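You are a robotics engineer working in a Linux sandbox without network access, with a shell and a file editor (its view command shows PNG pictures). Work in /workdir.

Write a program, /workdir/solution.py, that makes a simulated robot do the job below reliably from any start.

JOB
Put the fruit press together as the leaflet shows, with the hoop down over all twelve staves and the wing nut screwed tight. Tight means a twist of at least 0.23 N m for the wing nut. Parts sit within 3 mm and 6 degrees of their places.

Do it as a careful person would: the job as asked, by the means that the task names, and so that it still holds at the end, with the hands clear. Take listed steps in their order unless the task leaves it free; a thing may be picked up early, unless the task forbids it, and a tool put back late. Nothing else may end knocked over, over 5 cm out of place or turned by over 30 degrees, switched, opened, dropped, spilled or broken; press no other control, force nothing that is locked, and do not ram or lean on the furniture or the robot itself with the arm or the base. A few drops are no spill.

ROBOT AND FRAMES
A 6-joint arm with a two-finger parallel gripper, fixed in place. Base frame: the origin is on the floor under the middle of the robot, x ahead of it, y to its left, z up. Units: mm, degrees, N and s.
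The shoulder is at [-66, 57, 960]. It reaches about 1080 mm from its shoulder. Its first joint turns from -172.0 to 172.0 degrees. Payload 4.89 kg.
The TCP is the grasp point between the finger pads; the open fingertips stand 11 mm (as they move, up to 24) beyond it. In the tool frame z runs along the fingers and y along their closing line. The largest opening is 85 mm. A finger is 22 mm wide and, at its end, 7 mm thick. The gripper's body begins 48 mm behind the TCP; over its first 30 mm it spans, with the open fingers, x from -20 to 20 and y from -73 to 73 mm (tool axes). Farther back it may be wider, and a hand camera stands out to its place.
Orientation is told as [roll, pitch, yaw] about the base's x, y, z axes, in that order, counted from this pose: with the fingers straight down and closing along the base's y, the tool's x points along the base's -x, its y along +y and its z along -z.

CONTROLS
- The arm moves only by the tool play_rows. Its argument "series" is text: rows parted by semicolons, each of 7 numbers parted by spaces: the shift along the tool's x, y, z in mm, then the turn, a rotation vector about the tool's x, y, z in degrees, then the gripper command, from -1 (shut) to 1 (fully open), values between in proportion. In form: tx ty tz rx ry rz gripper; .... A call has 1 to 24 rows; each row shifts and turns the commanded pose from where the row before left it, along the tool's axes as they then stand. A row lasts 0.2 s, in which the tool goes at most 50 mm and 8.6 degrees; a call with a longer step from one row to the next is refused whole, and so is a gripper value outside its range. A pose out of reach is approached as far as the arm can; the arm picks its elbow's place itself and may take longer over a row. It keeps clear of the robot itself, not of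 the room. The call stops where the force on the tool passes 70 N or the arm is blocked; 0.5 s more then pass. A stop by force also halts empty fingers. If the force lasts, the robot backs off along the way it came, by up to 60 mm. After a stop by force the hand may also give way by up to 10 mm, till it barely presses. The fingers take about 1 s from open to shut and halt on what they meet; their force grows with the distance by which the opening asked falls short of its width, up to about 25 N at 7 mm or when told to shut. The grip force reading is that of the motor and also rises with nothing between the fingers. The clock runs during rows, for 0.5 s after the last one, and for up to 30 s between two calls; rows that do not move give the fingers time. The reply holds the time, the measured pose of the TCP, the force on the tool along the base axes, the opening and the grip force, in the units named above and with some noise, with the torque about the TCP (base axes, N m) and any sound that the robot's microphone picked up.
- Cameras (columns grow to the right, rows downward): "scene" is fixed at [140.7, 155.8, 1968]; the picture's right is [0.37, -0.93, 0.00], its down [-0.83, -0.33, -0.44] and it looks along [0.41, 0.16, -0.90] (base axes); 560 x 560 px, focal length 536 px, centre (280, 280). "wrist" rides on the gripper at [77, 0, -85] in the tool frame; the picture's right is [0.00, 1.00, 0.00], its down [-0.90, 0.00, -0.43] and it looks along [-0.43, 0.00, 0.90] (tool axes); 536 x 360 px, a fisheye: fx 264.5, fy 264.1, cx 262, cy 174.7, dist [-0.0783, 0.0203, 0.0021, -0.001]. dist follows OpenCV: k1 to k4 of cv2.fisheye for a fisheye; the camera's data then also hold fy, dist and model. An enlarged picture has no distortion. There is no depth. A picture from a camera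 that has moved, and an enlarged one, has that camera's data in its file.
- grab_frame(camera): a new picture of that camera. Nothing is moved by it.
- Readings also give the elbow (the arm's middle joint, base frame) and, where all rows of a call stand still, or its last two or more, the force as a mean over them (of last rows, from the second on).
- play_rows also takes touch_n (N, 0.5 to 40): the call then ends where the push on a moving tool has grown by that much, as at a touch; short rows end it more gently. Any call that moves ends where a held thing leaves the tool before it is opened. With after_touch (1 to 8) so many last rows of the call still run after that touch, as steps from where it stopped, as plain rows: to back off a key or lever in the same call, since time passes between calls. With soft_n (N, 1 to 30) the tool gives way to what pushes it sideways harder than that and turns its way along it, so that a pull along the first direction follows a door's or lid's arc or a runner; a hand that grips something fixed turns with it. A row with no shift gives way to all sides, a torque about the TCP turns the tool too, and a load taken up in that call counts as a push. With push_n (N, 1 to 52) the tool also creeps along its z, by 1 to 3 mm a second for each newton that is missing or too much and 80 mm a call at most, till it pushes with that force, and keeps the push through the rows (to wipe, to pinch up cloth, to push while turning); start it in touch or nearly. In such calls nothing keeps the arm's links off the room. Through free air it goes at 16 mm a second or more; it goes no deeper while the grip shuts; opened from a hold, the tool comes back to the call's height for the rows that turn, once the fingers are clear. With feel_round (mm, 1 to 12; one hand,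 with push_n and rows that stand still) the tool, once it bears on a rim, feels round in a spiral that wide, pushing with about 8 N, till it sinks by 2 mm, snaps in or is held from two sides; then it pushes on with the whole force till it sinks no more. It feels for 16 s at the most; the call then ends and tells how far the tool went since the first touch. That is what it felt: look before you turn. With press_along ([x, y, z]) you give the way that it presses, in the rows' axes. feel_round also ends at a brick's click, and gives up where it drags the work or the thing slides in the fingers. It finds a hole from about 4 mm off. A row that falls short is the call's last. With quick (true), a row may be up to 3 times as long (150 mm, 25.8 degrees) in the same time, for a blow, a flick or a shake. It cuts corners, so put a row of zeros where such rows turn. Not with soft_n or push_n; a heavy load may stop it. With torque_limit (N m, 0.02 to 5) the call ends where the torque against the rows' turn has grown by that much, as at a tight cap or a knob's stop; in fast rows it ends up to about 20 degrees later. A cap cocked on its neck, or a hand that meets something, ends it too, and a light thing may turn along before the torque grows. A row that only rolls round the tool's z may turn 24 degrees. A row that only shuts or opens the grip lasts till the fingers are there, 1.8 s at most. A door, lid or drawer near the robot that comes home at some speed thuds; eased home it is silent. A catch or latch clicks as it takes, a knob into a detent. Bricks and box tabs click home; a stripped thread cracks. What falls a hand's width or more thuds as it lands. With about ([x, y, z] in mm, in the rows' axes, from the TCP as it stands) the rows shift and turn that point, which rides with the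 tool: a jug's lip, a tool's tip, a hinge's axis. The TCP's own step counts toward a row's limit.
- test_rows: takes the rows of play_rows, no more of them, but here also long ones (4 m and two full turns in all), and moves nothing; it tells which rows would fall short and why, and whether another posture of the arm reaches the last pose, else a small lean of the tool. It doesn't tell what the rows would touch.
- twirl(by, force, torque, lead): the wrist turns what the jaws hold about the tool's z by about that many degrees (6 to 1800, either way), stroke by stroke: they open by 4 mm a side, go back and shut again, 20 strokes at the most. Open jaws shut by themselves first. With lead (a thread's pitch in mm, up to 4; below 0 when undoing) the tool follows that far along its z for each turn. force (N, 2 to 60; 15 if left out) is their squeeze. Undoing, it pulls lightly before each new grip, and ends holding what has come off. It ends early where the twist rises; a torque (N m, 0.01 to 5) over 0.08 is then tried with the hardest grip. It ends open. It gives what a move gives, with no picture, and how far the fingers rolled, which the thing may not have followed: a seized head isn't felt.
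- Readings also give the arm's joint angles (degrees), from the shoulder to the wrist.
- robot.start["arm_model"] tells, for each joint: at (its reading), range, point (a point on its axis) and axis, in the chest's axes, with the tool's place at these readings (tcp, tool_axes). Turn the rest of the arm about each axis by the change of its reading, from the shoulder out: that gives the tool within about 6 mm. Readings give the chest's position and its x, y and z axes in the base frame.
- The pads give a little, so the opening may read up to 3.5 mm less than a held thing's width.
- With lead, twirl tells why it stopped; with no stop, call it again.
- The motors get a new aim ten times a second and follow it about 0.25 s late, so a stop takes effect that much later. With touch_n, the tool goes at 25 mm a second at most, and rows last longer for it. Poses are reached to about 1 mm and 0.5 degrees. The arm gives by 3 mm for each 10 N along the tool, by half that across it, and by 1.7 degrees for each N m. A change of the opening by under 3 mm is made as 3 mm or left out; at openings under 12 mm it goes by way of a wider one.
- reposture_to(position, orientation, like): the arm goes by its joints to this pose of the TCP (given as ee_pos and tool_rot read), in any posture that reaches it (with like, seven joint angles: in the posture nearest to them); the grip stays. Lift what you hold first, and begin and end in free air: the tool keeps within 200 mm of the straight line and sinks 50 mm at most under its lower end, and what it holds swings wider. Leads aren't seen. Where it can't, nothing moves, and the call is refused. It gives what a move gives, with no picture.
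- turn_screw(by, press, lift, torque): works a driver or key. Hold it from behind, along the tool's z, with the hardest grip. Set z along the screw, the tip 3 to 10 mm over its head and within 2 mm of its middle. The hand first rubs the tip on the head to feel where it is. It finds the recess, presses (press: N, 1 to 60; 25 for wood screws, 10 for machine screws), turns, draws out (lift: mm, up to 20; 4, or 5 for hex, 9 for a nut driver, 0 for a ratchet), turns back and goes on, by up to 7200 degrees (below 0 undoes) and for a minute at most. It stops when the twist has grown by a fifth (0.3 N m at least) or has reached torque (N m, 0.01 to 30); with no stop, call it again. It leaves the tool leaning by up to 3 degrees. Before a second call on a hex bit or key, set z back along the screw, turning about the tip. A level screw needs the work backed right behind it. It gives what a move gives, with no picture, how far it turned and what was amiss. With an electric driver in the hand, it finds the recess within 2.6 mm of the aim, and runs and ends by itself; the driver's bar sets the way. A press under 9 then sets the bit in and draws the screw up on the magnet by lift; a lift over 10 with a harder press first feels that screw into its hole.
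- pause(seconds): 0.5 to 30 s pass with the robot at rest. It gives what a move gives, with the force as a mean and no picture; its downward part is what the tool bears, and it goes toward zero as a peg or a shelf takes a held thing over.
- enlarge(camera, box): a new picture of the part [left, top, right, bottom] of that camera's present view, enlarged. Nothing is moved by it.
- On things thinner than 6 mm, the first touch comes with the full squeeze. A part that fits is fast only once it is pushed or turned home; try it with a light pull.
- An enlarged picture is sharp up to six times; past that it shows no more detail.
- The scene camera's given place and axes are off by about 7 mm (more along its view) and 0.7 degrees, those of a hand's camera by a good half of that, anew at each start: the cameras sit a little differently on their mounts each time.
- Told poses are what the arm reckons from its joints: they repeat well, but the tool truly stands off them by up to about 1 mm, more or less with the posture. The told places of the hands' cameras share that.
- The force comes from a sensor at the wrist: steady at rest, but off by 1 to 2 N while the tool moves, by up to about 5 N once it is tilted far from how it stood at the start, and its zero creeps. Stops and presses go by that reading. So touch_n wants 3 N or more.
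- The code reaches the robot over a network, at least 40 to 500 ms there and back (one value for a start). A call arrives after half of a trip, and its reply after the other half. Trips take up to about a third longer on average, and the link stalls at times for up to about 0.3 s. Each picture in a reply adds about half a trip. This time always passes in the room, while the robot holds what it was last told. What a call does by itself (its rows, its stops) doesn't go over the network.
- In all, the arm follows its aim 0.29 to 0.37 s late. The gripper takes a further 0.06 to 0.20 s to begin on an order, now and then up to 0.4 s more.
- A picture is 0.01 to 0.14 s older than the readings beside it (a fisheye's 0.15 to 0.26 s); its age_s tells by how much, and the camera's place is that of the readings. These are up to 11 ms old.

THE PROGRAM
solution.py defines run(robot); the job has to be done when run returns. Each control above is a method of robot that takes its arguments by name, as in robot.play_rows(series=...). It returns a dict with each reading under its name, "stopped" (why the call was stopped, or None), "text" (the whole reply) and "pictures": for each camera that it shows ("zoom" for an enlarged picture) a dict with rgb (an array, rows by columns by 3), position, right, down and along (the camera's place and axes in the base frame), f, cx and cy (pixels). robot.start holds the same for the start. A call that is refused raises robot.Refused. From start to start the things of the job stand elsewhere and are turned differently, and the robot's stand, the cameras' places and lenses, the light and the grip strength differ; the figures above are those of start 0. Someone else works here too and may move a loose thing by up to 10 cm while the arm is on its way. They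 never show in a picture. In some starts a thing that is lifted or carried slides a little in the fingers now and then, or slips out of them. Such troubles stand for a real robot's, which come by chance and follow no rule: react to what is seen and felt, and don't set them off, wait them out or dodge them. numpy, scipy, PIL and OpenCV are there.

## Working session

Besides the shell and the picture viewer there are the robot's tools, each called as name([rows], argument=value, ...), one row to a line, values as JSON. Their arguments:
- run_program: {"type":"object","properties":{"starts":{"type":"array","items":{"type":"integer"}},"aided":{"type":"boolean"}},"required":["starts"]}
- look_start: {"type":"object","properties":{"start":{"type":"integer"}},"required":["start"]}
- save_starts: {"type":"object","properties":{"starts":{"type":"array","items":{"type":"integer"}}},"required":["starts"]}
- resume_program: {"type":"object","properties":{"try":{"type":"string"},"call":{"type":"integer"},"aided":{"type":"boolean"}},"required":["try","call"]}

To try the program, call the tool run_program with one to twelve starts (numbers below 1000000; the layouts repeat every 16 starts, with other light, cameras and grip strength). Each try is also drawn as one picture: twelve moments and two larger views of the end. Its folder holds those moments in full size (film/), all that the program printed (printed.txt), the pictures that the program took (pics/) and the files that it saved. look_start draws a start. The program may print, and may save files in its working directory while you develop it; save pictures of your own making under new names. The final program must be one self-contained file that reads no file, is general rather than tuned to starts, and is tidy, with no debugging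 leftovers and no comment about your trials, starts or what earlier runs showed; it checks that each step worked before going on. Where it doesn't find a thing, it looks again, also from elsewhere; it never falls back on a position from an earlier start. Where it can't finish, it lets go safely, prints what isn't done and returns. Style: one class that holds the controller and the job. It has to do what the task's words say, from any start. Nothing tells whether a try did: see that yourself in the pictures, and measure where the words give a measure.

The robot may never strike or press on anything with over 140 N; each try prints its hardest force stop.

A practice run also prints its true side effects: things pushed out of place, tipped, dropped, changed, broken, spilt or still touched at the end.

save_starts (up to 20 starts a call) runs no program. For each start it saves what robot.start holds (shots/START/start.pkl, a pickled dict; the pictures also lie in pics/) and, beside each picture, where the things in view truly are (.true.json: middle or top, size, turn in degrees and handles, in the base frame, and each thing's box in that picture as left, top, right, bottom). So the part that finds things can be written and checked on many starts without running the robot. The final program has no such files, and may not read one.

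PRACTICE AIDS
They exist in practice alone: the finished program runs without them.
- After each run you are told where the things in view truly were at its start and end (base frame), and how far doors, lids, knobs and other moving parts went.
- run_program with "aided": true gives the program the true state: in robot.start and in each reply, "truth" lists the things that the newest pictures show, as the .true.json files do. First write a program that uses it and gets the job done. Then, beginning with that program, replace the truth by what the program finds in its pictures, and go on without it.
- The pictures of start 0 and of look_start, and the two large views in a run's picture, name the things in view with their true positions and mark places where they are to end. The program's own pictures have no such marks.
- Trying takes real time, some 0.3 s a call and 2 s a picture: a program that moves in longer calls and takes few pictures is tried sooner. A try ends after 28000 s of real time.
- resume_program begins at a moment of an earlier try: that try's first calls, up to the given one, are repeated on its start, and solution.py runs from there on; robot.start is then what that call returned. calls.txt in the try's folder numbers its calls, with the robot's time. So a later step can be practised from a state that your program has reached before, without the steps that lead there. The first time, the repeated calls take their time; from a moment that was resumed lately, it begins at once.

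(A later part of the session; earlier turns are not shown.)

```bash
cd /workdir && sed -n 760,1069p src/b_robot.py
```

```text
    def drag(self, part):
        """Slides a lying stave to where it has more room, with the shut fingertips pressing on it.
        Tells whether there was a way to."""
        shift, (bodies, floor), options = self.roomier(part), self.obstacles(part), []
        if shift is None:
            return False
        for along, grip in product((52, 30, 75, 10, 95), grips(0, 0, 0, (0, 25, -25), range(0, 360, 30))):
            point = carry(part.pose, [0, 0, along])
            column = point + np.arange(0, 30, 0.5)[:, None] * [0, 0, 1]
            top = column[distance([(part.pose, [STAVE])], column) < 0.5][-1]
            start = shifted(grip.pose, top)
            cost = max(self.awkwardness(shifted(pose, [0, 0, 100]), pose, 0, bodies, floor)
                       for pose in (start, shifted(start, shift)))
            options.append((cost + abs(along - 52) / 2, start))
        starts = [start for cost, start in sorted(options, key=lambda option: option[0]) if cost < CRAMPED]
        self.opening = 0
        chosen = self.travel([shifted(start, [0, 0, 100]), start, shifted(start, shift)] for start in starts)
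        if chosen is None:
            return False
        start = starts[chosen]
        if self.go(shifted(start, [0, 0, 5]), touch_n=5):
            self.go(shifted(start, [0, 0, -5]), touch_n=4)
            self.play([self.aim] * 2 + steps_between(self.aim, shifted(self.aim, shift), 6, 8),
                      push_n=6, press_along=list(-self.aim[2, :3]))
        self.aim = self.tool
        self.go(shifted(self.aim, [0, 0, 100]), stride=20)
        return True

    def make_room(self, part):
        """Takes away the standing part that is nearest to a fallen one, or else drags that one off,
        if it is a stave. Tells whether there was a way to."""
        def gap(other):
            return gap_around(part, [(other.pose, SHAPES[other.kind].solids)])

        near = [other for other in self.loose if not other.stray and gap(other) < 30]
        if not near:
            return part.kind == "stave" and self.drag(part)
        other = min(near, key=gap)
        step = next(step for step in self.steps if step.kind == other.kind)
        if self.take(other, [grip for _, grip in self.rate(other, step.grips)]):
            self.set_down()
        return True

    def stand_up(self, part):
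        """Stands a fallen part up. Where it lies cramped, that is tried by turns with making room."""
        options = self.rate(part, righting_grips(part.kind))
        cramped = not options or options[0][0] > CRAMPED
        if cramped != len(self.failed_on(part)) % 2 and self.make_room(part):
            self.lose(part)
        elif self.take(part, [grip for cost, grip in options if cost < CRAMPED + 200]):
            self.set_down()

    def set_down(self):
        """Stands the held part on a free place of a board."""
        held, bodies = self.held, self.bodies()
        rack, board = (board.pose for board in self.boards)
        spots = [carry(board, [x, y, 0]) for x in range(-100, 101, 25) for y in range(-90, 91, 30)]
        spots += [carry(rack, [x, -128, 0]) for x in range(-100, 101, 50)]
        spots.sort(key=lambda spot: abs(polar(self.arm, spot)[0] - 500) / 8
                   - min(gap_around(loose_part(held.kind, frame(spot)), bodies), 50))
        options = []
        for (rank, spot), yaw in product(enumerate(spots[:8]), range(0, 360, 30)):
            goal = upright(spot, yaw) @ inverse(held.pose)
            cost = self.awkwardness(shifted(goal, [0, 0, 45]), goal, held.grip.opening, bodies, spot[2])
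            options.append((cost + 2 * rank, goal))
        goals = [goal for _, goal in sorted(options, key=lambda option: option[0])]
        chosen = self.travel([shifted(goal, [0, 0, 45]), goal] for goal in goals)
        if chosen is None:
            raise Stuck(f"the {held.kind} cannot be set down")
        if self.go(shifted(goals[chosen], [0, 0, 6]), touch_n=5):
            self.play([shifted(goals[chosen], [0, 0, z]) for z in np.arange(5, -16, -1.5)], touch_n=4)
        pose = self.tool @ held.pose
        self.release()
        self.loose.append(loose_part(held.kind, upright(pose[:3, 3], yaw_of(pose))))

    def pick(self, step, grips):
        """Takes up a loose part for this step. Stray ones come first, as they may be in the way."""
        for _ in range(40):
            part = min(self.search(step.kind), key=lambda part: (
                len(self.failed_on(part)) // 3, not part.stray, part.score < SEEN - 0.04,
                polar(self.arm, part.pose[:3, 3])[0]))
            if fallen(part):
                self.stand_up(part)
                continue
            views = [] if part.stray else [self.review(part)]
            if None not in views and self.take(part, [grip for _, grip in self.rate(part, grips)], views):
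                return
        raise Stuck(f"the {step.name} could not be taken up")

    # ------------------------------------------------------------------------------ placing

    def over_seat(self, step, yaw, z, grip=None):
        """The tool's pose that holds the part, as it is held or with this grip, upright over its seat
        with its underside at z."""
        return self.pan @ upright([*step.seat[:2, 3], z], yaw) @ (grip.pose if grip else inverse(self.held.pose))

    def reaches_seat(self, step, grip):
        """Whether the arm gets the part down to its seat with this grip."""
        return any(all(posture(self.arm, self.over_seat(step, yaw, z, grip)) is not None
                       for z in (SPINDLE_TOP + 25, SPINDLE_TOP / 2, step.seat[2, 3] - 15)) for yaw in step.yaws)

    def bring(self, step):
        """Takes the held part over its seat, turned so that the hand has most room. Returns the
        part's yaw on the pan, or None."""
        bodies, seat = self.bodies()[len(self.seated) + 1:], step.seat[2, 3]
        yaws = sorted(step.yaws, key=lambda yaw: self.awkwardness(
            *(self.over_seat(step, yaw, z) for z in (step.entry + 20, seat)),
            self.held.grip.opening, bodies, self.level))
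        chosen = self.travel([self.over_seat(step, yaw, z) for z in (SPINDLE_TOP + 25, seat - 15)] for yaw in yaws)
        return None if chosen is None else yaws[chosen]

    def measure_held(self):
        """Measures how the part lies in the fingers, through which it may have slid."""
        kind, pose = self.held.kind, self.tool @ self.held.taken
        height = SHAPES[kind].height
        view = self.look(carry(pose, [0, 0, height / 2 - 5]), max(SHAPES[kind].radius, height / 2) + 20)
        spread = {"stave": [0.4, 0.7, 2, 0.5, 1, 0.5], "hoop": [1.5, 1, 2, 2, 2, 0],
                  "nut": [1.5, 0.7, 2, 1, 2, 3]}.get(kind, [1.5, 0.7, 2, 0.7, 2, 0])
        pivot = carry(inverse(pose) @ self.tool, [0, 0, 15])
        score, pose = max((refine([view], kind.replace("stave", "held stave"), shifted(pose, [0, 0, -slide]),
                                  spread, self.press_bodies(), pivot)
                           for slide in range(0, 29 if height > 50 else 15, 7)), key=lambda option: option[0])
        if score > LIKELY:
            self.held.pose = inverse(self.tool) @ pose

    def measure_pan(self, step):
        """Measures the pan from where the hand stands; tells whether it was where it had been."""
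        return self.track_pan(self.look(carry(self.pan, [*step.seat[:2, 3] / 2, SOCKET_TOP]), 110))

    def rise(self, step, pose):
        """How far a part with this pose stands over the place where it should come to rest."""
        return pose[2, 3] - self.pan[2, 3] - step.rest

    def lower(self, step, yaw, offset):
        """Lowers the held part by touch, slowly through its entry, at an offset along the hand's
        level axes; tells whether it went in."""
        aside = turn([0, 0, yaw_of(self.aim)])[:, :2] @ offset
        heights = [*np.arange(4, -4, -1.0) + step.entry, *np.linspace(step.entry - 4, step.rest - 15, 8)]
        poses = [shifted(self.over_seat(step, yaw, z), aside) for z in heights]
        if self.go(shifted(poses[0], [0, 0, 8]), poses[0], touch_n=6):
            self.play(poses, touch_n=5)
        depth, gap = step.entry - step.rest, self.rise(step, self.tool @ self.held.pose)
        if 2.5 < gap < depth - 6:
            self.go(poses[-1], touch_n=12)
        return self.rise(step, self.tool @ self.held.pose) < np.clip(depth - 8, 4, 10)

    def place(self, step):
        """Sets the held part on its seat. Where it catches, it is lifted, measured anew and tried
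        a little aside; the aim for the next stave learns from that. Tells whether it got there."""
        is_stave = step.kind == "stave"
        for probe in PROBES:
            yaw = self.bring(step)
            if yaw is None:
                continue
            self.measure_held()
            if not self.measure_pan(step):
                self.refind_pan()
            elif self.lower(step, yaw, self.stave_aim + 1.3 * probe if is_stave else 2.2 * probe):
                self.stave_aim += 0.35 * np.sign(probe) * is_stave
                return True
        return False

    def release(self, opening=None):
        opening, self.held = opening or self.held.grip.width + 10, None
        self.set_jaws(opening)
        self.go(shifted(self.aim, [0, 0, 25]), stride=12)

    def locate(self, step):
        """Looks at the press; returns the step's part if it is on or over its seat, else None."""
        slant, rises, yaws, spread = 20, (0, 12), [0], [0.5, 0.5, 3, 0, 0, 0]
        if step.kind == "stave":
            slant, rises, spread = 40, [0], [0.5, 0.5, 0.3, 0.8, 0.8, 0]
        elif step.kind == "hoop":
            spread[3:5] = 2, 2
        elif step.kind == "nut":
            yaws, spread[5] = range(0, 180, 20), 4
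        for swing in (0, 70, -70):
            view = self.view_of(carry(self.pan, [0, 0, 100]), 125, 300, slant, swing)
            if not self.track_pan(view):
                view = self.refind_pan()
            others = self.press_bodies()[:len(self.seated)]
            score, pose = max((refine([view], step.kind, self.pan @ step.seat @ upright([0, 0, rise], yaw),
                                      spread, others) for rise, yaw in product(rises, yaws)),
                              key=lambda option: option[0])
            if score > SEEN:
                return loose_part(step.kind, pose, score, True)
        return None

    def fit_in(self, step):
        """Brings a part to the step's seat and checks that it is there; the nut only to the thread.
        Returns the part's pose."""
        choices = sorted([step.grips, step.spare], key=lambda grips: not self.reaches_seat(step, grips[0]))
        for _ in range(10):
            with suppress(Slipped):
                self.pick(step, choices[0])
                if not self.place(step):
                    self.set_down()
                    choices.reverse()
                    continue
                self.release()
            place = self.tool[:3, 3]
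            self.seated.append(step)
            part = self.locate(step)
            if part and self.rise(step, part.pose) < 4:
                return part.pose
            self.seated.pop()
            if part:
                self.loose.append(part)
            else:
                self.spills.append(place)
                self.hunt(place)
        raise Stuck(f"the {step.name} could not be seated")

    # ----------------------------------------------------------------------------- the nut

    def roll(self, angle, stride, lead=0.0, **options):
        """Screws the hand along its own axis, clockwise from above if the angle is positive."""
        angles = np.linspace(0, angle, int(np.ceil(abs(angle) / stride)) + 1)[1:]
        return self.play([self.aim @ upright([0, 0, lead * done / 360], done) for done in angles], **options)

    def true_up(self, position):
        """Takes the free hand to this position; side loads draw the commanded pose off its aim."""
        goal = frame(position, self.aim[:3, :3])
        if np.linalg.norm(self.tool[:3, 3] - position) > 1.2 or abs(wrap(yaw_of(self.tool) - yaw_of(goal))) > 1.2:
            self.aim = self.tool
            self.go(goal)

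    def spin(self, start, first_turn):
        """Turns the gripped nut on by half turns; tells whether it has met resistance."""
        for angle in [first_turn] + [180] * 7:
            if not self.roll(angle, 20, lead=4, torque_limit=0.12):
                return True
            self.set_jaws(80)
            self.roll(-180, 23, lead=4)
            self.true_up(start[:3, 3])
            self.set_jaws(0)
        return False

    def twist(self, idle, span):
        """Turns the gripped nut slowly on, the fingers coming to bear on its wings; tells whether
        it got tight within this span."""
        while span > 0:
            lack = TIGHT - (self.moment[2] - idle)
            if lack < 0:
                return True
            angle = np.clip(1.5 + lack / 0.08, 2, 6)
            self.roll(angle, 2)
            span -= angle
        return False

    def tighten(self, step, nut):
        """Screws the nut down and twists it tight."""
        last_yaw = polar(self.arm, nut[:3, 3])[1] - 75
        snug = False
        for _ in range(10):
            down = self.rise(step, nut) < -5.5
            first_turn = (yaw_of(nut) - last_yaw) % 180
            grip = step.grips[0]
            start = upright([*self.pan[:2, 3], self.level + step.seat[2, 3] + 4], last_yaw + first_turn) @ grip.pose
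            self.opening = grip.opening
            if self.travel([[shifted(start, [0, 0, 45])]]) is None:
                continue
            if self.go(start, touch_n=5):
                self.true_up(start[:3, 3])
            idle = self.moment[2]
            self.set_jaws(0)
            tight = False
            if snug and down:
                tight = self.twist(idle, first_turn + 90)
            elif snug:
                self.roll(first_turn - 210, 20, torque_limit=0.3)
                snug = False
            else:
                snug = self.spin(start, first_turn + 1)
            self.release(grip.opening + 10)
            seen = self.locate(step)
            if seen is None:
                raise Stuck("the wing nut is no longer to be seen on the spindle")
            nut = seen.pose
            if tight and self.rise(step, nut) < -5.5:
                return
        raise Stuck("the wing nut did not get tight")

    # ----------------------------------------------------------------------------- the job

    def withdraw(self):
        """Puts down what is still held, and takes the open hand up and clear of the press."""
        with suppress(Slipped, Stuck, self.robot.Refused):
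            if self.held:
                self.set_down()
        self.held, self.opening = None, min(max(self.width, self.opening), OPEN)
        self.go(shifted(self.overhead(self.aim), [0, 0, 30]))

    def assemble(self):
        try:
            if self.pan is None:
                self.find_pan()
                self.survey()
            for step in self.steps[len(self.seated):]:
                pose = self.fit_in(step)
            self.tighten(self.steps[-1], pose)
            print("The press is assembled and its wing nut is tight.")
        except (Stuck, self.robot.Refused) as trouble:
            undone = [step.name for step in self.steps[len(self.seated):]] + ["tightening the wing nut"]
            print(f"Stopped: {trouble}. Not done: {', '.join(undone)}.")
        self.withdraw()


def run(robot):
    FruitPress(robot).assemble()
```

```bash
cd /workdir && sed -n 1,330p src/a_vision.py
```

```text
"""Puts the fruit press together in the leaflet's order.

Every part is found by fitting its outline to pictures of the hand camera, which is first
calibrated on the pan. A part is measured again in the fingers before it is set in, and is
lowered by touch. The hand leans, so that the tall spindle passes beside its palm.

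Lengths are in mm and angles in degrees. Poses are 4 x 4 matrices; a part's frame lies in the
middle of its underside, with z along its axis.
"""
from contextlib import suppress
from functools import lru_cache
from itertools import combinations, islice, product
from types import SimpleNamespace

import cv2
import numpy as np
from scipy.ndimage import maximum_filter
from scipy.spatial.transform import Rotation

# ---------------------------------------------------------------------------------- shapes

PAN_FLOOR, SOCKET_TOP, SPINDLE_TOP = 42.0, 62.0, 216.5
SOCKET_RADIUS = 62.0
BOARD = 10.0
STAVE = (-12.6, 12.6, -4.6, 4.6, 0.4, 104.6)
STAVE_MIDDLE = np.array([0, 0, 52.5])
RACK_SLOTS = np.array(list(product((-90, -30, 30, 90), (-57, 0, 57), [0])))
RAILS = [x + side for x in (-90, -30, 30, 90) for side in (-8, 8)]


def shape(height, radius, solids, circles=(), sides=(), lines=()):
    """A part's model. Solids are rings (r0, r1, z0, z1) or boxes (x0, x1, y0, y1, z0, z1); its
    outline is made of circles (r, z), cylinder sides (r, z0, z1) and groups of straight lines."""
    return SimpleNamespace(height=height, radius=radius, solids=solids, circles=circles,
                           sides=sides, lines=lines)


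def at_each_socket(*lines):
    """Lines given for one socket, repeated for all twelve."""
    return [Rotation.from_euler("z", angle, degrees=True).apply(line)
            for angle in range(0, 360, 30) for line in lines]


def mirrored(*ends):
    """A line and its mirror images in the part's two upright planes of symmetry."""
    return list({tuple(sorted((i * x, j * y, z) for x, y, z in ends)) for i in (-1, 1) for j in (-1, 1)})


def rectangle(x0, x1, y0, y1):
    corners = [(x0, y0, 0), (x1, y0, 0), (x1, y1, 0), (x0, y1, 0)]
    return [[side] for side in zip(corners, corners[1:] + corners[:1])]


SHAPES = {
    "rack": shape(
        0, 220, [(-148.6, 148.6, -158.6, 98.6, -50, -0.2)] + [(x - 2.6, x + 2.6, -74, 74, 0, 18) for x in RAILS],
        lines=rectangle(-149, 149, -159, 99)
        + [[[(x + side, -70, 18.3), (x + side, 70, 18.3)] for x in RAILS for side in (-2.8, 2.8)]]),
    "board": shape(0, 200, [(-148.6, 148.6, -128.6, 128.6, -50, -0.2)], lines=rectangle(-149, 149, -129, 129)),
    "pan": shape(
        SPINDLE_TOP, 102,
        [(0, 101, 28, PAN_FLOOR), (98.2, 101.4, 28, 55), (54.8, 55.8, 28, 61), (69.5, 71, 28, 61.4),
         (0, 5.5, 28, 216.1)],
        circles=[(101.8, 55.8), (97.7, 55.8), (4, SPINDLE_TOP)], sides=[(5.7, 150, 208)],
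        lines=[at_each_socket([(r, -12, z), (r, 12, z)])
               for r, z in ((53.5, 62), (56.6, 60.4), (67.4, 60.4), (71.4, 62))]
        + [at_each_socket(*[[(58, y, 60.4), (66, y, 60.4)] for y in (-13.4, 13.4)])]),
    "spout": shape(
        48, 128, [(100, 128, -5, 5, 37, 47)],
        lines=[[[(104, y, 42), (126, y, 42)]] for y in (-6, 6)] + [[[(128, -5, 45), (128, 5, 45)]]]),
    "strainer": shape(
        19, 51, [(7, 51, 0, 3), (7, 12, 0, 19)],
        circles=[(51, 3), (12, 19), (7.7, 19)], sides=[(12, 5, 17)]),
    "ram": shape(
        90, 50, [(7, 50, 0, 18.3), (7, 21, 0, 90)],
        circles=[(50, 18.3), (21, 90), (8.7, 90), (6.6, 88), (49.4, -0.1), (7, -0.1)], sides=[(21, 25, 85)]),
    "stave": shape(
        105, 14, [STAVE],
        lines=[mirrored((-12.7, 4.7, z), (12.7, 4.7, z)) + mirrored((12.7, -4.7, z), (12.7, 4.7, z))
               for z in (104.7, 0.3)] + [mirrored((12.8, 4.9, 22), (12.8, 4.9, 102))]),
    "held stave": shape(
        105, 14, [STAVE],
        lines=[mirrored((x, -3.6, z), (x, 3.6, z)) for x, z in ((11.8, 105), (13, 103.8), (12.8, 0.8))]
        + [mirrored((12.8, 4.9, z0), (12.8, 4.9, z1)) for z0, z1 in ((2, 14), (20, 80))]),
    "hoop": shape(
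        28, 74, [(69.5, 74, 0, 27.4), (60, 74, 13, 15)],
        circles=[(74, 28), (71.7, 28), (69.2, 25.5), (59.7, 15)]),
    "block": shape(
        18, 27, [(7.5, 27, 0, 18)],
        circles=[(27, 18), (8.7, 18), (6.7, 16)], sides=[(27, 3, 15)]),
    "washer": shape(
        10, 20, [(7.3, 20, 0, 10)],
        circles=[(20, 10), (8, 10), (6.8, 8.6)], sides=[(20, 2, 8)]),
    "nut": shape(
        32, 34, [(7, 14, 0, 22.5), *[(*x, -3.9, 3.9, *z) for x0, x1, z in (
            (14, 20, (8.5, 22.5)), (20, 25, (10.5, 27)), (25, 33.2, (13, 30.6))) for x in ((x0, x1), (-x1, -x0))]],
        circles=[(13.9, 22.5), (7.9, 22.5), (6.4, 21), (14.1, 0.3)], sides=[(14.1, 2, 20)],
        lines=[mirrored((15, 4.2, 23.5), (24.5, 4.2, 31)), mirrored((15, 4.2, 6.2), (32, 4.2, 12.2)),
               mirrored((33.4, 4.2, 14), (33.4, 4.2, 30)),
               mirrored((26, 4.2, 31), (33, 4.2, 31)) + mirrored((33.6, -3, 31), (33.6, 3, 31))]),
}
YAWS = {"pan": np.arange(0, 30, 5.0), "stave": np.arange(0, 180, 15.0), "nut": np.arange(0, 180, 12.0)}


# -------------------------------------------------------------------------------- geometry

def turn(vector):
    return cv2.Rodrigues(np.radians(np.array(vector, float)))[0]


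def turn_vector(rotation):
    return Rotation.from_matrix(rotation).as_rotvec(degrees=True)


def unit(vectors):
    return vectors / (np.linalg.norm(vectors, axis=-1, keepdims=True) + 1e-9)


def frame(position=(0, 0, 0), rotation=np.eye(3)):
    pose = np.eye(4)
    pose[:3, :3], pose[:3, 3] = rotation, position
    return pose


def upright(position, yaw=0.0):
    return frame(position, turn([0, 0, yaw]))


def shifted(pose, by):
    return frame(by) @ pose


def nudged(pose, step):
    """The pose after a shift and a turn along its own axes."""
    return pose @ frame(step[:3], turn(step[3:]))


def inverse(pose):
    return frame(-pose[:3, :3].T @ pose[:3, 3], pose[:3, :3].T)


def carry(pose, points):
    return np.asarray(points, float) @ pose[:3, :3].T + pose[:3, 3]


def yaw_of(pose):
    return np.degrees(np.arctan2(-pose[0, 1], pose[1, 1]))


def lean_of(pose):
    return np.degrees(np.arccos(np.clip(pose[2, 2], -1, 1)))


def wrap(angle, period=360.0):
    return (angle + period / 2) % period - period / 2


def apart(a, b):
    """The level distance between two poses."""
    return np.linalg.norm(a[:2, 3] - b[:2, 3])


def overturned(kind):
    """A part's pose on itself, upside down."""
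    return frame([0, 0, SHAPES[kind].height], turn([180, 0, 0]))


def distance(bodies, points):
    """The signed distance of each point from the nearest of the bodies, given as (pose, solids)."""
    nearest = np.full(points.shape[:-1], np.inf)
    for pose, solids in bodies:
        x, y, z = np.moveaxis(carry(inverse(pose), points), -1, 0)
        for solid in solids:
            along = (np.hypot(x, y), z) if len(solid) == 4 else (x, y, z)
            bounds = [-np.inf, *solid[1:]] if len(solid) == 4 and solid[0] == 0 else solid
            gaps = np.array([np.maximum(low - v, v - high)
                             for v, low, high in zip(along, bounds[::2], bounds[1::2])])
            outside = np.sqrt((np.maximum(gaps, 0) ** 2).sum(0))
            nearest = np.minimum(nearest, outside + np.minimum(gaps.max(0), 0))
    return nearest


def skin(solids, spacing=8.0):
    """Points over the surfaces of the solids."""
    def steps(low, high):
        return np.linspace(low, high, int(np.ceil((high - low) / spacing)) + 1)

    points = []
    for solid in solids:
        if len(solid) == 4:
            angles = steps(0, 2 * np.pi * solid[1]) / solid[1]
            points += [(solid[1] * np.cos(a), solid[1] * np.sin(a), z)
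                       for a in angles for z in steps(*solid[2:])]
        else:
            grid = np.stack(np.meshgrid(*map(steps, solid[::2], solid[1::2])), -1).reshape(-1, 3)
            points += list(grid[((grid == solid[::2]) | (grid == solid[1::2])).any(1)])
    return np.array(points)


# --------------------------------------------------------------------------------- pictures

def make_view(picture, mount=None, blockers=()):
    """A picture with its camera's pose; mount corrects the told pose, blockers hide things."""
    told = frame(picture["position"], np.c_[picture["right"], picture["down"], picture["along"]])
    image = cv2.GaussianBlur(np.sqrt(picture["rgb"].astype(np.float32)) * 16, (0, 0), 0.8)
    return SimpleNamespace(
        rgb=picture["rgb"], image=image, field=edge_field(image), told=told, blockers=blockers,
        pose=told if mount is None else nudged(told, mount), f=picture["f"],
        centre=np.array([picture["cx"], picture["cy"]]), lens=picture.get("dist"))


def project(view, points, camera=None):
    local = carry(inverse(view.pose if camera is None else camera), points)
    flat = local[..., :2] / np.maximum(local[..., 2:], 1.0)
    if view.lens is not None:
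        spread = np.linalg.norm(flat, axis=-1, keepdims=True) + 1e-9
        angle = np.arctan(spread)
        flat = flat / spread * angle * np.polyval([*view.lens[::-1], 1], angle ** 2)
    return flat * view.f + view.centre


def pixel_size(view, point):
    return np.linalg.norm(point - view.pose[:3, 3]) / view.f


def in_picture(view, pixels, margin=3):
    size = np.array(view.rgb.shape[1::-1])
    return ((pixels > margin) & (pixels < size - 1 - margin)).all(-1)


def sample(image, pixels):
    grid = np.atleast_3d(pixels) if pixels.ndim == 3 else pixels[:, None]
    values = cv2.remap(image, grid.astype(np.float32), None, cv2.INTER_LINEAR,
                       borderMode=cv2.BORDER_REPLICATE)
    return values if pixels.ndim == 3 else values[:, 0]


def edge_field(image):
    """Per pixel, the doubled direction of the colour gradient, of length 0 (flat) to 1 (an edge)."""
    gx, gy = (cv2.Sobel(image, cv2.CV_32F, *order, scale=1 / 8) for order in ((1, 0), (0, 1)))
    field = np.dstack([(gx * gx - gy * gy).sum(2), 2 * (gx * gy).sum(2)])
    square = np.linalg.norm(field, axis=2, keepdims=True) + 1e-6
    return field / (square + max(2.0, 6 * float(np.median(square))))


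def doubled(normals):
    return np.stack([normals[..., 0] ** 2 - normals[..., 1] ** 2,
                     2 * normals[..., 0] * normals[..., 1]], -1)


@lru_cache(maxsize=None)
def fixed_outline(kind):
    """Rows of point, direction and group number along a part's circles and lines."""
    rows = []
    for group, (r, z) in enumerate(SHAPES[kind].circles):
        for a in np.linspace(0, 2 * np.pi, int(20 + r), endpoint=False):
            rows.append([r * np.cos(a), r * np.sin(a), z, -np.sin(a), np.cos(a), 0, group])
    for group, lines in enumerate(SHAPES[kind].lines, len(SHAPES[kind].circles)):
        for start, end in np.array(lines, float):
            length = np.linalg.norm(end - start)
            count = int(2.5 + length / 6) if kind == "pan" else int(3 + length / 5)
            rows += [[*(start + (end - start) * (i + 0.5) / count), *(end - start) / length, group]
                     for i in range(count)]
    return np.array(rows)


def balanced(groups):
    """Weights for outline points, by which a long group does not drown the short ones."""
    groups = groups.astype(int)
    return 1 / np.sqrt(np.bincount(groups)[groups])


def outline(view, kind, pose, others=()):
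    """The points, directions and groups of the part's outline that the view can see."""
    eye = carry(inverse(pose), view.pose[:3, 3])
    rows = [fixed_outline(kind)]
    for r, z0, z1 in SHAPES[kind].sides:
        if np.hypot(*eye[:2]) > 1.5 * r:
            for side in (-1, 1):
                a = np.arctan2(eye[1], eye[0]) + side * np.arccos(r / np.hypot(*eye[:2]))
                rows.append([[r * np.cos(a), r * np.sin(a), z, 0, 0, 1, rows[0][-1, 6] + 1]
                             for z in np.linspace(z0, z1, int(3 + (z1 - z0) / 5))])
    rows = np.vstack(rows)
    rows = rows[in_picture(view, project(view, carry(pose, rows[:, :3])))]
    points = carry(pose, rows[:, :3])
    rays = view.pose[:3, 3] - points
    lengths = np.linalg.norm(rays, axis=1)
    near = np.cumsum(np.linspace(0.8, 7, 44))[:, None, None] * rays / lengths[:, None] + points
    seen = distance([(pose, SHAPES[kind].solids)], near).min(0, initial=1) > -0.05
    others = [body for body in others if apart(body[0], pose) < 260]
    seen &= distance(others, near).min(0, initial=9) > 1.0
    if view.blockers:
        far = np.minimum(np.linspace(40, 160, 25)[:, None], lengths) / lengths
        seen &= distance(view.blockers, view.pose[:3, 3] - far[..., None] * rays).min(0, initial=9) > 0.3
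    return rows[seen, :3], rows[seen, 3:6], rows[seen, 6].astype(int)


def traced(view, pose, points, directions):
    """Where outline points lie in the picture, and the outline's normals there."""
    pixels = project(view, carry(pose, points))
    along = unit(project(view, carry(pose, points + 0.5 * directions)) - pixels)
    return pixels, np.stack([-along[..., 1], along[..., 0]], -1)


def nearest_edges(view, pixels, normals, reach):
    """For each pixel, the offset along its normal to the likeliest edge, and whether one is there."""
    offsets = np.arange(-np.ceil(reach) - 1.5, np.ceil(reach) + 1.6, 0.5)
    along = np.c_[-normals[:, 1], normals[:, 0]]
    profile = sum(sample(view.image, (pixels + k * along)[:, None] + offsets[:, None] * normals[:, None])
                  for k in (-1.5, 0, 1.5)) / 3
    slope = np.linalg.norm(profile[:, 2:] - profile[:, :-2], axis=2)
    before, here, after = slope[:, :-2], slope[:, 1:-1], slope[:, 2:]
    offsets = offsets[2:-2]
    merit = np.where((here >= before) & (here > after) & (here > 2),
                     np.sqrt(here) * np.exp(-(offsets / reach) ** 2), 0)
    rows, best = np.arange(len(pixels)), merit.argmax(1)
    before, here, after = before[rows, best], here[rows, best], after[rows, best]
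    fine = 0.25 * (before - after) / np.minimum(before - 2 * here + after, -1e-6)
    return offsets[best] + fine, merit[rows, best] > 0


def support(views, kind, pose, others=()):
    """How well the pictures show the part's outline at this pose: about 0 (not) to 1 (fully)."""
    values, groups = [], []
    for view in views:
        points, directions, group = outline(view, kind, pose, others)
        if len(points):
            pixels, normals = traced(view, pose, points, directions)
            offset, found = nearest_edges(view, pixels, normals, 1.5)
            close = found * np.exp(-(offset / max(1.0, 0.6 / pixel_size(view, pose[:3, 3]))) ** 2)
```

```bash
cd /workdir && sed -n 330,628p src/a_vision.py; cat src/dev.py; cat work/sum2.sh
```

```text
            close = found * np.exp(-(offset / max(1.0, 0.6 / pixel_size(view, pose[:3, 3]))) ** 2)
            there = pixels + (found * offset)[:, None] * normals
            values.append(close * (sample(view.field, there) * doubled(normals)).sum(1))
            groups.append(group)
    if sum(map(len, values)) < 16:
        return 0.0
    return float(np.average(np.concatenate(values), weights=balanced(np.concatenate(groups))))


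def fit(views, kind, pose, spread, others=(), start=np.zeros(6), pivot=np.zeros(3), mount=None,
        reaches=(2.0, 1.2, 0.7, 0.5)):
    """Draws the part's outline onto the pictures' edges, beginning one step (start) from the pose.
    spread is the doubt about the pose along and about its own axes, which go through the pivot.
    With mount, the camera's mount is fitted too, in place."""
    spread = np.r_[spread, [5, 5, 5, 0.5, 0.5, 0.5] if mount is not None else np.zeros(6)]
    free = np.flatnonzero(spread)
    state = np.r_[start, np.zeros(6) if mount is None else mount]

    def pose_at(state):
        return nudged(pose @ frame(pivot), state[:6]) @ frame(-pivot)

    def pixels_at(view, points, state):
        camera = None if mount is None else nudged(view.told, state[6:])
        return project(view, carry(pose_at(state), points), camera)

    outlines = [outline(view, kind, pose_at(state), others) for view in views]
    for reach in reaches:
        slopes, misses = [np.zeros((0, len(free)))], [np.zeros(0)]
        for view, (points, directions, _) in zip(views, outlines):
            if len(points) < 6:
                continue
            pixels, normals = traced(view, pose_at(state), points, directions)
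            pixel = pixel_size(view, carry(pose, points.mean(0)))
            offset, found = nearest_edges(view, pixels, normals, max(1.3, reach / pixel))
            moved = [((pixels_at(view, points, state + 0.01 * np.eye(12)[i]) - pixels) * normals).sum(1)
                     for i in free]
            slopes.append(np.array(moved).T[found] * pixel / 0.01)
            misses.append(offset[found] * pixel)
        slopes, misses, step = np.vstack(slopes), np.concatenate(misses), np.zeros(len(free))
        for scale in reach * np.array([1, 0.6, 0.4, 0.3, 0.3]):
            weighted = slopes.T / (1 + ((misses - slopes @ step) / scale) ** 2) / 0.5 ** 2
            step = np.linalg.solve(weighted @ slopes + np.diag(spread[free] ** -2.0),
                                   weighted @ misses - state[free] / spread[free] ** 2)
        state[free] += step
        if mount is not None:
            mount[:] = state[6:]
            for view in views:
                view.pose = nudged(view.told, mount)
    return pose_at(state)


def refine(views, kind, pose, spread, others=(), pivot=np.zeros(3), tries=2):
    """The part's pose and its support, searched for within 2.5 spreads of the given pose."""
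    spread = np.array(spread, float)
    lever = np.sqrt(((fixed_outline(kind)[:, None, :3] - pivot) ** 2 * (1 - np.eye(3))).sum(2).max(0))
    travel = 2.5 * spread * np.r_[1, 1, 1, np.radians(lever)]
    grain = next(g for g in np.arange(0.6, 9, 0.2) if np.prod(2 * (travel // g) + 1) < 5000)
    axes = [np.arange(-n, n + 1) * 2.5 * s / max(n, 1) for n, s in zip(travel // grain, spread)]
    steps = np.stack(np.meshgrid(*axes, indexing="ij"), -1).reshape(-1, 6)
    rotations = Rotation.from_rotvec(steps[:, 3:], degrees=True).as_matrix()
    scores = -0.004 * ((steps / np.maximum(spread, 1e-6)) ** 2).sum(1)
    for view in views:
        points, directions, groups = outline(view, kind, pose, others)
        keep = slice(None, None, len(points) // 150 + 1)
        points, directions, groups = points[keep], directions[keep], groups[keep]
        if len(points) > 5:
            normals = traced(view, pose, points, directions)[1]
            moved = (points - pivot) @ rotations.transpose(0, 2, 1) + pivot + steps[:, None, :3]
            field = cv2.GaussianBlur(view.field, (0, 0), 0.4 * grain / pixel_size(view, pose[:3, 3]))
            meeting = (sample(field, project(view, carry(pose, moved))) * doubled(normals)).sum(2)
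            scores += np.average(meeting, 1, balanced(groups)) / len(views)
    scores = scores.reshape([len(axis) for axis in axes])
    peaks = np.flatnonzero(scores == maximum_filter(scores, 3))
    fits = [fit(views, kind, pose, spread, others, steps[i], pivot, reaches=(grain, 0.8, 0.6, 0.5))
            for i in peaks[np.argsort(-scores.flat[peaks])][:tries]]
    return max(((support(views, kind, found, others), found) for found in fits), key=lambda item: item[0])


def plan_view(view, centre, half, z, pixel):
    """The picture as seen from straight above on the level z; rows run along x, columns along y."""
    steps = np.arange(-half, half, pixel)
    grid = np.stack(np.meshgrid(centre[0] + steps, centre[1] + steps, [z], indexing="ij"), -1)[:, :, 0]
    pixels = project(view, grid)
    coarse = pixel / pixel_size(view, [*centre[:2], z])
    image = cv2.GaussianBlur(view.image, (0, 0), 0.4 * coarse) if coarse > 1.5 else view.image
    return sample(image, pixels), in_picture(view, pixels), grid


def scan(view, kind, centre, half, levels, yaws=(0.0,), pixel=1.2, count=6):
    """The likeliest upright poses of a part on the given levels, as (score, pose), best first."""
    rows = fixed_outline(kind)
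    rows = rows[(np.abs(rows[:, 5]) < 0.7) & (rows[:, 2] > 1) & (rows[:, 2] < 200)]
    heights = np.where(rows[:, 5] == 0, rows[:, 2], np.round(rows[:, 2] / 6) * 6)
    weights = balanced(rows[:, 6])
    size = int(np.hypot(rows[:, 0], rows[:, 1]).max() / pixel) + 2
    found = []
    for level in levels:
        scores = np.zeros(len(yaws), object)
        for z in np.unique(heights):
            image, valid, grid = plan_view(view, centre, half + size * pixel, level + z, pixel)
            field = cv2.GaussianBlur(edge_field(image) * valid[..., None], (0, 0), 0.6)
            layer = heights == z
            for i, yaw in enumerate(yaws):
                spots = np.rint(rows[layer, :3] @ turn([0, 0, yaw]).T / pixel).astype(int) + size
                normals = unit((rows[layer, 3:6] @ turn([0, 0, yaw]).T)[:, :2] * [1, -1])
                kernel = np.zeros((2 * size + 1, 2 * size + 1, 2), np.float32)
                np.add.at(kernel, (spots[:, 0], spots[:, 1]), doubled(normals) * weights[layer, None])
                scores[i] = scores[i] + cv2.matchTemplate(field, kernel, cv2.TM_CCORR)
        scores = np.array(list(scores)) / weights.sum()
        best = scores.max(0)
        for i, j in np.argwhere((best == maximum_filter(best, int(14 / pixel))) & (best > 0.15)):
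            found.append((float(best[i, j]), upright([*grid[i + size, j + size, :2], level],
                                                     yaws[scores[:, i, j].argmax()])))
    return sorted(found, key=lambda item: -item[0])[:count]


# ----------------------------------------------------------------------- parts in any pose

def distinct(options, pivot, gap):
    """The best of these scores and poses whose pivots lie apart by the gap, best first."""
    kept = []
    for score, pose in sorted(options, key=lambda option: -option[0]):
        if all(np.linalg.norm((pose - other) @ [*pivot, 1]) > gap for _, other in kept):
            kept.append((score, pose))
    return kept


def with_axis(axis):
    """A rotation that takes z to this axis."""
    return Rotation.align_vectors([axis], [[0, 0, 1]])[0].as_matrix()


def edge_rays(view):
    """The rays through both ends of each straight edge in the picture."""
    finder = cv2.createLineSegmentDetector(cv2.LSD_REFINE_STD, quant=0.7)
    ends = finder.detect(cv2.cvtColor(view.rgb, cv2.COLOR_RGB2GRAY))[0]
    ends = np.zeros((0, 2, 2)) if ends is None else ends.reshape(-1, 2, 2)
    ends = ends[np.linalg.norm(ends[:, 0] - ends[:, 1], axis=1) > 22]
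    return np.dstack([(ends - view.centre) / view.f, np.ones((len(ends), 2))]) @ view.pose[:3, :3].T


def agreement(view, points, directions):
    """How well the picture's edges run along these directions at these points."""
    pixels = project(view, points)
    along = unit(project(view, points + directions) - pixels)
    return -(sample(view.field, pixels) * doubled(along)).sum(-1) * in_picture(view, pixels)


def better_part(scores):
    """The mean over the views, counting the worst one only a little: it may show a hidden side."""
    return np.average(np.sort(scores, 0), 0, [0.2] + [1] * (len(scores) - 1))


def space_edges(views, low, high):
    """Pairs of point and direction: where straight edges of two views meet between these corners."""
    found = []
    for (a, rays_a), (b, rays_b) in combinations([(view.pose[:3, 3], edge_rays(view)) for view in views], 2):
        planes_a, planes_b = (unit(np.cross(rays[:, 0], rays[:, 1])) for rays in (rays_a, rays_b))
        i, j = np.nonzero(np.abs(planes_a @ planes_b.T) < 0.99)
        ends = np.hstack([eye + rays * (planes @ (other - eye))[:, None, None] / (rays @ planes[..., None] + 1e-9)
                          for eye, other, rays, planes in ((a, b, rays_a[i], planes_b[j]),
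                                                           (b, a, rays_b[j], planes_a[i]))])
        way = unit(ends[:, 1] - ends[:, 0])
        along = (ends * way[:, None]).sum(2)
        span = np.ptp(along, axis=1)
        shared = np.abs(along[:, ::2] - along[:, 1::2]).sum(1) - span
        good = ((ends > low) & (ends < high)).all((1, 2)) & (span < 130) & (shared > 15)
        found.append(np.stack([ends.mean(1), way], 1)[good])
    return np.vstack(found)


def long_edges(views, edges, count=150):
    """The middles and directions of those edges that all views bear out best over a stave's length."""
    points = edges[:, :1] + np.arange(-90, 91, 3.0)[:, None] * edges[:, 1:]
    scores = better_part([cv2.blur(agreement(view, points, edges[:, 1:]), (35, 1))[:, 17:-17] for view in views])
    middles, ways = points[np.arange(len(edges)), 17 + scores.argmax(1)], edges[:, 1]
    kept = []
    for i in np.argsort(-scores.max(1)):
        gaps = middles[kept] - middles[i]
        twins = (np.linalg.norm(gaps, axis=1) < 25) & (np.linalg.norm(np.cross(gaps, ways[i]), axis=1) < 3)
        if len(kept) < count and not (twins & (np.abs(ways[kept] @ ways[i]) > 0.998)).any():
            kept.append(i)
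    return zip(middles[kept], ways[kept])


def stave_along(views, middle, way):
    """The score and pose of the likeliest stave that has one of its long edges on this line."""
    rows, halves = fixed_outline("stave")[::2], np.array([12.6, 4.6, 52])
    points = rows[:, :3] - STAVE_MIDDLE

    def score(view, rotations, middles):
        eyes = (view.pose[:3, 3] - middles)[:, None] @ rotations
        facing = ((np.abs(points) > halves) & (np.sign(points) * eyes > halves)).any(2)
        back = rotations.transpose(0, 2, 1)
        return np.average(agreement(view, points @ back + middles[:, None], rows[:, 3:6] @ back), 1,
                          (facing + 1e-9) * balanced(rows[:, 6]))

    rotations = with_axis(way) @ np.array([turn([0, 0, roll]) for roll in range(0, 360, 8)] * 2)
    middles = middle + (rotations @ np.repeat([[12.8, 4.9, 0], [-12.8, 4.9, 0]], 45, 0)[..., None])[..., 0]
    best = np.argsort(-better_part([score(view, rotations, middles) for view in views]))[:4]
    slides = np.arange(-36, 37, 1.5)[:, None] * way
    rotations, middles = np.repeat(rotations[best], len(slides), 0), (middles[best, None] + slides).reshape(-1, 3)
    scores = better_part([score(view, rotations, middles) for view in views])
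    best = scores.argmax()
    return scores[best], frame(middles[best], rotations[best]) @ frame(-STAVE_MIDDLE)


def find_staves(views, low, high, others):
    """The supports and poses of staves that lie any way between these corners, best first."""
    edges = space_edges(views, low, high)
    edges = edges[distance(others, edges[:, 0]) > 2.5][:30000]
    guesses = [stave_along(views, *edge) for edge in long_edges(views, edges)] if len(edges) else []
    poses = [fit(views, "stave", pose, [2, 2, 2, 2, 2, 6], others, pivot=STAVE_MIDDLE)
             for _, pose in distinct(guesses, STAVE_MIDDLE, 3)[:30]]
    poses = [pose if pose[2, 2] > 0 else pose @ overturned("stave") for pose in poses]
    return distinct([(support(views, "stave", pose, others), pose) for pose in poses], STAVE_MIDDLE, 9)


def ellipse_points(ellipses):
    """Pixels round each ellipse (x, y, width, height, angle), and the normals there."""
    around = np.exp(2j * np.pi * np.arange(40) / 40)
    x, y, width, height, angle = np.array(ellipses, float).reshape(-1, 5).T[..., None]
    spin = np.exp(1j * np.radians(angle))
    pixels = x + 1j * y + spin * (width * around.real + 1j * height * around.imag) / 2
    normals = spin * (height * around.real + 1j * width * around.imag)
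    return np.dstack([pixels.real, pixels.imag]), unit(np.dstack([normals.real, normals.imag]))


def fit_ellipse(pixels):
    (x, y), (width, height), angle = cv2.fitEllipseDirect(pixels.astype(np.float32))
    return np.nan_to_num([x, y, width, height, angle])


def snap_ellipse(view, ellipse):
    """The ellipse drawn onto the picture's edges nearby."""
    for reach in (4, 3, 2):
        (pixels,), (normals,) = ellipse_points(ellipse)
        offset, found = nearest_edges(view, pixels, normals, reach)
        pixels = pixels + offset[:, None] * normals
        found &= (sample(view.field, pixels) * doubled(normals)).sum(1) > 0.3
        if found.sum() > 12:
            ellipse = fit_ellipse(pixels[found])
    return ellipse


def best_ellipses(view, ellipses, count):
    """Those of the ellipses that the picture bears out best, without twins."""
    ellipses = [ellipse for ellipse in ellipses if 28 < ellipse[3] < min(330, 4 * ellipse[2])][:30000]
    if not ellipses:
        return []
    ellipses, (pixels, normals), kept = np.array(ellipses), ellipse_points(ellipses), []
    for i in np.argsort(-((sample(view.field, pixels) * doubled(normals)).sum(2) * in_picture(view, pixels)).sum(1)):
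        if len(kept) < count and (np.abs(ellipses[kept, :4] - ellipses[i, :4]).max(1) > 3).all():
            kept.append(i)
    return ellipses[kept]


def find_ellipses(view):
    """The ellipses that the picture's curved edges lie on."""
    edges = cv2.Canny(np.clip(view.image, 0, 255).astype(np.uint8), 14, 30, L2gradient=True)
    curves = cv2.findContours(edges, cv2.RETR_LIST, cv2.CHAIN_APPROX_NONE)[0]
    rough = [fit_ellipse(curve[first:first + size, 0]) for curve, size in product(curves, (30, 50, 80, 130, 210))
             for first in range(0, len(curve) - size, size // 4)]
    return best_ellipses(view, [snap_ellipse(view, ellipse) for ellipse in best_ellipses(view, rough, 300)], 60)


def circles_behind(view, ellipse):
    """The two circles of radius 1 that look like this ellipse: their middles, from the camera, and axes."""
    x, y, width, height, angle = ellipse
    to_unit = np.diag([2 / width, 2 / height, 1]) @ turn([0, 0, -angle]) @ np.array(
        [[view.f, 0, view.centre[0] - x], [0, view.f, view.centre[1] - y], [0, 0, 1]])
    (low, mid, high), axes = np.linalg.eigh(to_unit.T @ np.diag([1, 1, -1]) @ to_unit)
    ahead = view.pose[:3, :3] @ axes[:, 0] * np.sign(axes[2, 0]) * np.sqrt((mid - low) / (high - low))
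    aside = view.pose[:3, :3] @ axes[:, 2] * np.sqrt((high - mid) / (high - low))
    return [((high * ahead + side * low * aside) / np.sqrt(-low * high), -ahead - side * aside) for side in (-1, 1)]


def best_place(views, kind, rotation, places):
    """The score and pose of a part turned this way at that of the places which all views bear out best."""
    rows = fixed_outline(kind)
    points, directions = places[:, None] + rows[:, :3] @ rotation.T, rows[:, 3:6] @ rotation.T
    scores = better_part([np.average(agreement(view, points, directions), 1, balanced(rows[:, 6])) for view in views])
    return scores.max(), frame(places[scores.argmax()], rotation)


def find_rounds(views, kind, low, high, others):
    """The supports and poses of round parts that lie any way between these corners, best first."""
    rims, guesses = [circle for circle in SHAPES[kind].circles if circle[0] > 11], []
    for view in views:
        circles = [circle for ellipse in find_ellipses(view) for circle in circles_behind(view, ellipse)]
        for (middle, axis), (r, z) in product(circles, rims):
            axis = axis if z > 1 else -axis
            places = view.pose[:3, 3] + r * middle * np.arange(0.93, 1.07, 0.005)[:, None] - z * axis
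            if ((places > low) & (places < high)).all(1).any():
                guesses += [best_place(views, kind, with_axis(axis) @ turn([0, 0, yaw]), places)
                            for yaw in YAWS.get(kind, [0])[::2]]
    pivot = np.array([0, 0, SHAPES[kind].height / 2])
    return distinct([refine(views, kind, pose, [1.5, 1.5, 1.5, 4, 4, 6 * (kind in YAWS)], others, pivot, 1)
                     for _, pose in distinct(guesses, pivot, 4)[:10]], pivot, 9)


# ======================================================================= DEV ONLY
import pickle, time, traceback
_say = print
_trace = open('trace.txt', 'w')
def print(*a):
    _say(*a, file=_trace, flush=True)
    if str(a[0]).startswith(('The press', 'Stopped', 'Traceback', 'END', 'STUCK', 'ALL DONE')): _say(*a)
np.set_printoptions(suppress=True, precision=1, linewidth=200)


def short(v):
    if isinstance(v, np.ndarray) and v.shape == (4, 4):
        lean = lean_of(v)
        return f"<{v[0,3]:.1f},{v[1,3]:.1f},{v[2,3]:.1f} y{yaw_of(v):.1f} l{min(lean,180-lean):.1f}>"
    if isinstance(v, SimpleNamespace):
        if hasattr(v, 'rgb'): return f"view{getattr(v,'n','')}"
        if hasattr(v, 'name'): return v.name
        if hasattr(v, 'kind'): return f"{v.kind}{short(v.pose)}" + (f"s{v.score:.2f}" if hasattr(v, 'score') else '')
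        return 'ns'
    if isinstance(v, (float, np.floating)): return f"{v:.2f}"
    if isinstance(v, (list, tuple)):
        return '[' + ','.join(short(x) for x in v[:6]) + (',..' if len(v) > 6 else '') + ']'
    return str(v)[:60]


class Spy:
    def __init__(s, robot): s.r = robot; s.start = robot.start; s.Refused = robot.Refused; s.n = 0; s.last = robot.start; s.t = 0
    def __getattr__(s, name):
        def call(**kw):
            s.n += 1
            r = getattr(s.r, name)(**kw); s.last = r; s.t = r.get('time', s.t)
            if any(w in r['text'] for w in ('sound', 'hear', 'thud', 'click', 'crack', 'left the')): print('      TEXT', [l for l in r['text'].split('\n') if any(w in l for w in ('sound', 'hear', 'thud', 'click', 'crack', 'left the'))])
            if name == 'test_rows' and 'would fall short' in r: print('      SHORT', r['text'][:110])
            if name == 'play_rows' and any(w in r['text'] for w in ('out of reach', 'leant')): print('      REACH', [l[:150] for l in r['text'].split('\n') if 'reach' in l or 'leant' in l])
            if (r.get('stopped') and 'as much as was asked' not in r['stopped']) or name in ('twirl',):
                print(f"      #{s.n} {name} stopped={str(r.get('stopped')).replace('the force on the tool changed by as much as was asked','TOUCH').split('; the commanded pose now')[0]}", {k: v for k, v in r.items() if not k.startswith('stopped') and k not in ('stopped','text','time','ee_pos','tool_rot','force','moment','gripper_width','gripper_force','joint angles','elbow','pictures','chest position','chest axes','truth',"joints allow a turn about the tool's z of")})
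            return r
        return call


class Dev(FruitPress):
    def __init__(s, robot):
        s.depth = 0; s.log = []; s.t0 = time.time()
        super().__init__(Spy(robot))
    def play(s, poses, **o):
        ok = super().play(poses, **o)
        e = inverse(s.tool) @ poses[-1]
        if VERBOSE or not ok or 'torque_limit' in o or (len(s.seated) == 20 and not s.held):
            print('  ' * s.depth + f"#{s.robot.n} t{s.robot.t:.0f} play{o if o else ''} n{len(poses)} ok={ok} {short(s.tool)} err{s.tool[:3,3]-poses[-1][:3,3]}{turn_vector(e[:3,:3])} F{s.force} M[{s.moment[0]:.2f} {s.moment[1]:.2f} {s.moment[2]:.2f}] w{s.width}")
        return ok
    def travel(s, plans):
        r = super().travel(plans)
        if r != 0: print('  ' * s.depth + f'#{s.robot.n} travel = {r}')
        s.j1 = min(getattr(s, 'j1', 99), s.angles[0])
        return r
    def rate(s, part, grips):
        t = time.time(); r = super().rate(part, grips)
        if r:
            g = r[0][1]
            print('  ' * s.depth + f'#{s.robot.n} rate {short(part)} n{len(r)} cost {r[0][0]:.0f} w{g.width} o{g.opening} {short(part.pose @ g.pose)} room {s.room(part.pose @ g.pose, g.opening, *s.obstacles(part)):.1f} {time.time()-t:.1f}s')
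        else: print('  ' * s.depth + f'#{s.robot.n} rate {short(part)} NONE')
        return r
    def remeasure(s, part, views):
        before = part.pose; r = super().remeasure(part, views)
        if not r or part.stray or not hasattr(views[-1], 'spot'): print('  ' * s.depth + f"remeasure {part.kind} {short(before)} -> {short(part.pose)} = {r} near {support(views[-1:], part.kind, part.pose, s.bodies(part)):.2f} view{views[-1].n}")
        return r
    def admit(s, parts, least):
        n = len(s.loose); super().admit(parts, least)
        print('  ' * s.depth + '  admit', ' '.join(short(p) for p in s.loose[n:]), '| of', [parts[0].kind, 'stray' if parts[0].stray else 'up', least] if parts else '', [round(p.score, 2) for p in sorted(parts, key=lambda p: -p.score)[:5]] if n else '')
    def forget(s, *parts):
        if parts and not s.held: print('  ' * s.depth + '  forget', ' '.join(short(p) for p in parts))
        super().forget(*parts)
    def look(s, point, radius):
        v = super().look(point, radius); v.n = len(s.log)
        ok, jpg = cv2.imencode('.jpg', v.rgb, [cv2.IMWRITE_JPEG_QUALITY, 97, cv2.IMWRITE_JPEG_SAMPLING_FACTOR, cv2.IMWRITE_JPEG_SAMPLING_FACTOR_444])
        s.log.append(dict(png=jpg, told=v.told, f=v.f, centre=v.centre, tool=s.tool, width=s.width, mount=s.mount.copy(), point=point, call=s.robot.n, pan=s.pan, held=s.held and (s.held.kind, s.held.pose), nseated=len(s.seated), loose=[(p.kind, p.pose) for p in s.loose], boards=[b.pose for b in s.boards]))
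        return v
    def state(s):
        st = {k: v for k, v in s.__dict__.items() if k not in ('robot', 'log', 'lens', 'depth', 't0', 'steps')}
        st['seated'] = [0] * len(s.seated)
        return st


def traced_method(name):
    inner = getattr(FruitPress, name)
    def method(s, *a, **k):
        if name in CHECKPOINTS:
            pickle.dump(s.state(), open(f'state_{s.robot.n:04d}.pkl', 'wb'))
        if name in HEADS: print('  ' * s.depth + f"#{s.robot.n} t{s.robot.t:.0f} real{time.time()-s.t0:.0f} > {name}({','.join(short(x) for x in a)})")
        s.depth += 1; before = s.held and s.held.pose; n0 = len(LAST)
        try: r = inner(s, *a, **k)
        finally: s.depth -= 1
        print('  ' * s.depth + f"#{s.robot.n} {name}({','.join(short(x) for x in a[:3])}) = {short(r)}" + (f"  pan{short(s.pan)} mount{np.round(s.mount,2).tolist()}" if name == 'calibrate' else '') + (f"  pan{short(s.pan)} s{short(LAST[n0:])}" if name == 'track_pan' else '') + (f" s{short(LAST[n0:])} moved{short(inverse(before) @ s.held.pose)}{turn_vector((inverse(before) @ s.held.pose)[:3,:3])} w{s.width}" if name == 'measure_held' and s.held else '') + (f" gap{s.rise(a[0], s.tool @ s.held.pose):.1f}" if name == 'lower' and s.held else '') + (f" s{max(LAST[-{'nut':18,'stave':1}.get(a[0].kind,2):]):.2f} rel{short(inverse(s.pan @ a[0].seat) @ r.pose)}" if name == 'locate' and r is not None else '') + (f" Mz{s.moment[2]:.2f} {short(s.tool)}" if name in ('twist', 'spin') else '') + (f" w{s.width}" if name == 'grasp' else ''))
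        return r
    return method


LAST = [0]
_refine = refine
def refine(*a, **k):
    r = _refine(*a, **k); LAST.append(r[0])
    return r
VERBOSE = False
CHECKPOINTS = ('fit_in', 'place', 'tighten')
HEADS = ('fit_in', 'tighten', 'hunt', 'set_down')
QUIET = ('note', 'play', 'go', 'set_jaws', 'within_reach', 'overhead', 'travel', 'look', 'vantages', 'route', 'view_of', 'bodies', 'press_bodies', 'refit', 'room', 'survey', 'seat_of', 'over_seat', 'gap', 'hiding_pan', 'awkwardness', 'measure_pan', 'obstacles', 'rate', 'remeasure', 'admit', 'forget', 'missing', 'refuted', 'search', 'standing', 'strays', 'reaches_seat', 'release', 'rise', 'roll', 'assemble', 'slabs', 'rests', 'showing', 'known', 'failed_on', 'sweep', 'lose', 'take')
for _name, _f in list(vars(FruitPress).items()):
    if callable(_f) and not _name.startswith('_') and _name not in QUIET:
        setattr(Dev, _name, traced_method(_name))
RESUME = None
MAIN = lambda d: d.assemble()
#EXTRA#


def run(robot):
    if RESUME is not None:
        st = pickle.loads(RESUME)
        d = Dev.__new__(Dev); d.depth = 0; d.log = []; d.t0 = time.time(); d.__dict__.update(st)
        d.robot = Spy(robot); d.robot.n = RESUME_CALL
        d.lens = make_view(robot.grab_frame(camera='wrist')['pictures']['wrist']); d.robot.n += 1
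        d.steps = leaflet(); d.seated = d.steps[:len(d.seated)]
    else:
        d = Dev(robot)
    try:
        MAIN(d)
    except Exception:
        print(traceback.format_exc())
    finally:
        print('END real', time.time() - d.t0, 'sim', d.robot.t, 'calls', d.robot.n, 'pics', len(d.log), 'min j1', getattr(d, 'j1', None))
        pickle.dump(d.log, open('log.pkl', 'wb'))
#!/bin/bash
for r in "$@"; do N=900 W=400 /workdir/work/sum.sh $r | grep -vE "^forget|^admit +\||TEXT|= False near" | sed -E 's/ \| of .*//; s/ t[0-9]+ real[0-9]+//; s/ room.*//; s/\.[0-9]([,> ]|$)/\1/g' | awk '/> hunt/{h++; next} {if(h) printf "(%d hunts) ", h; h=0; print}' | cut -c1-${W:-130} | head -${N:-22}; done
```

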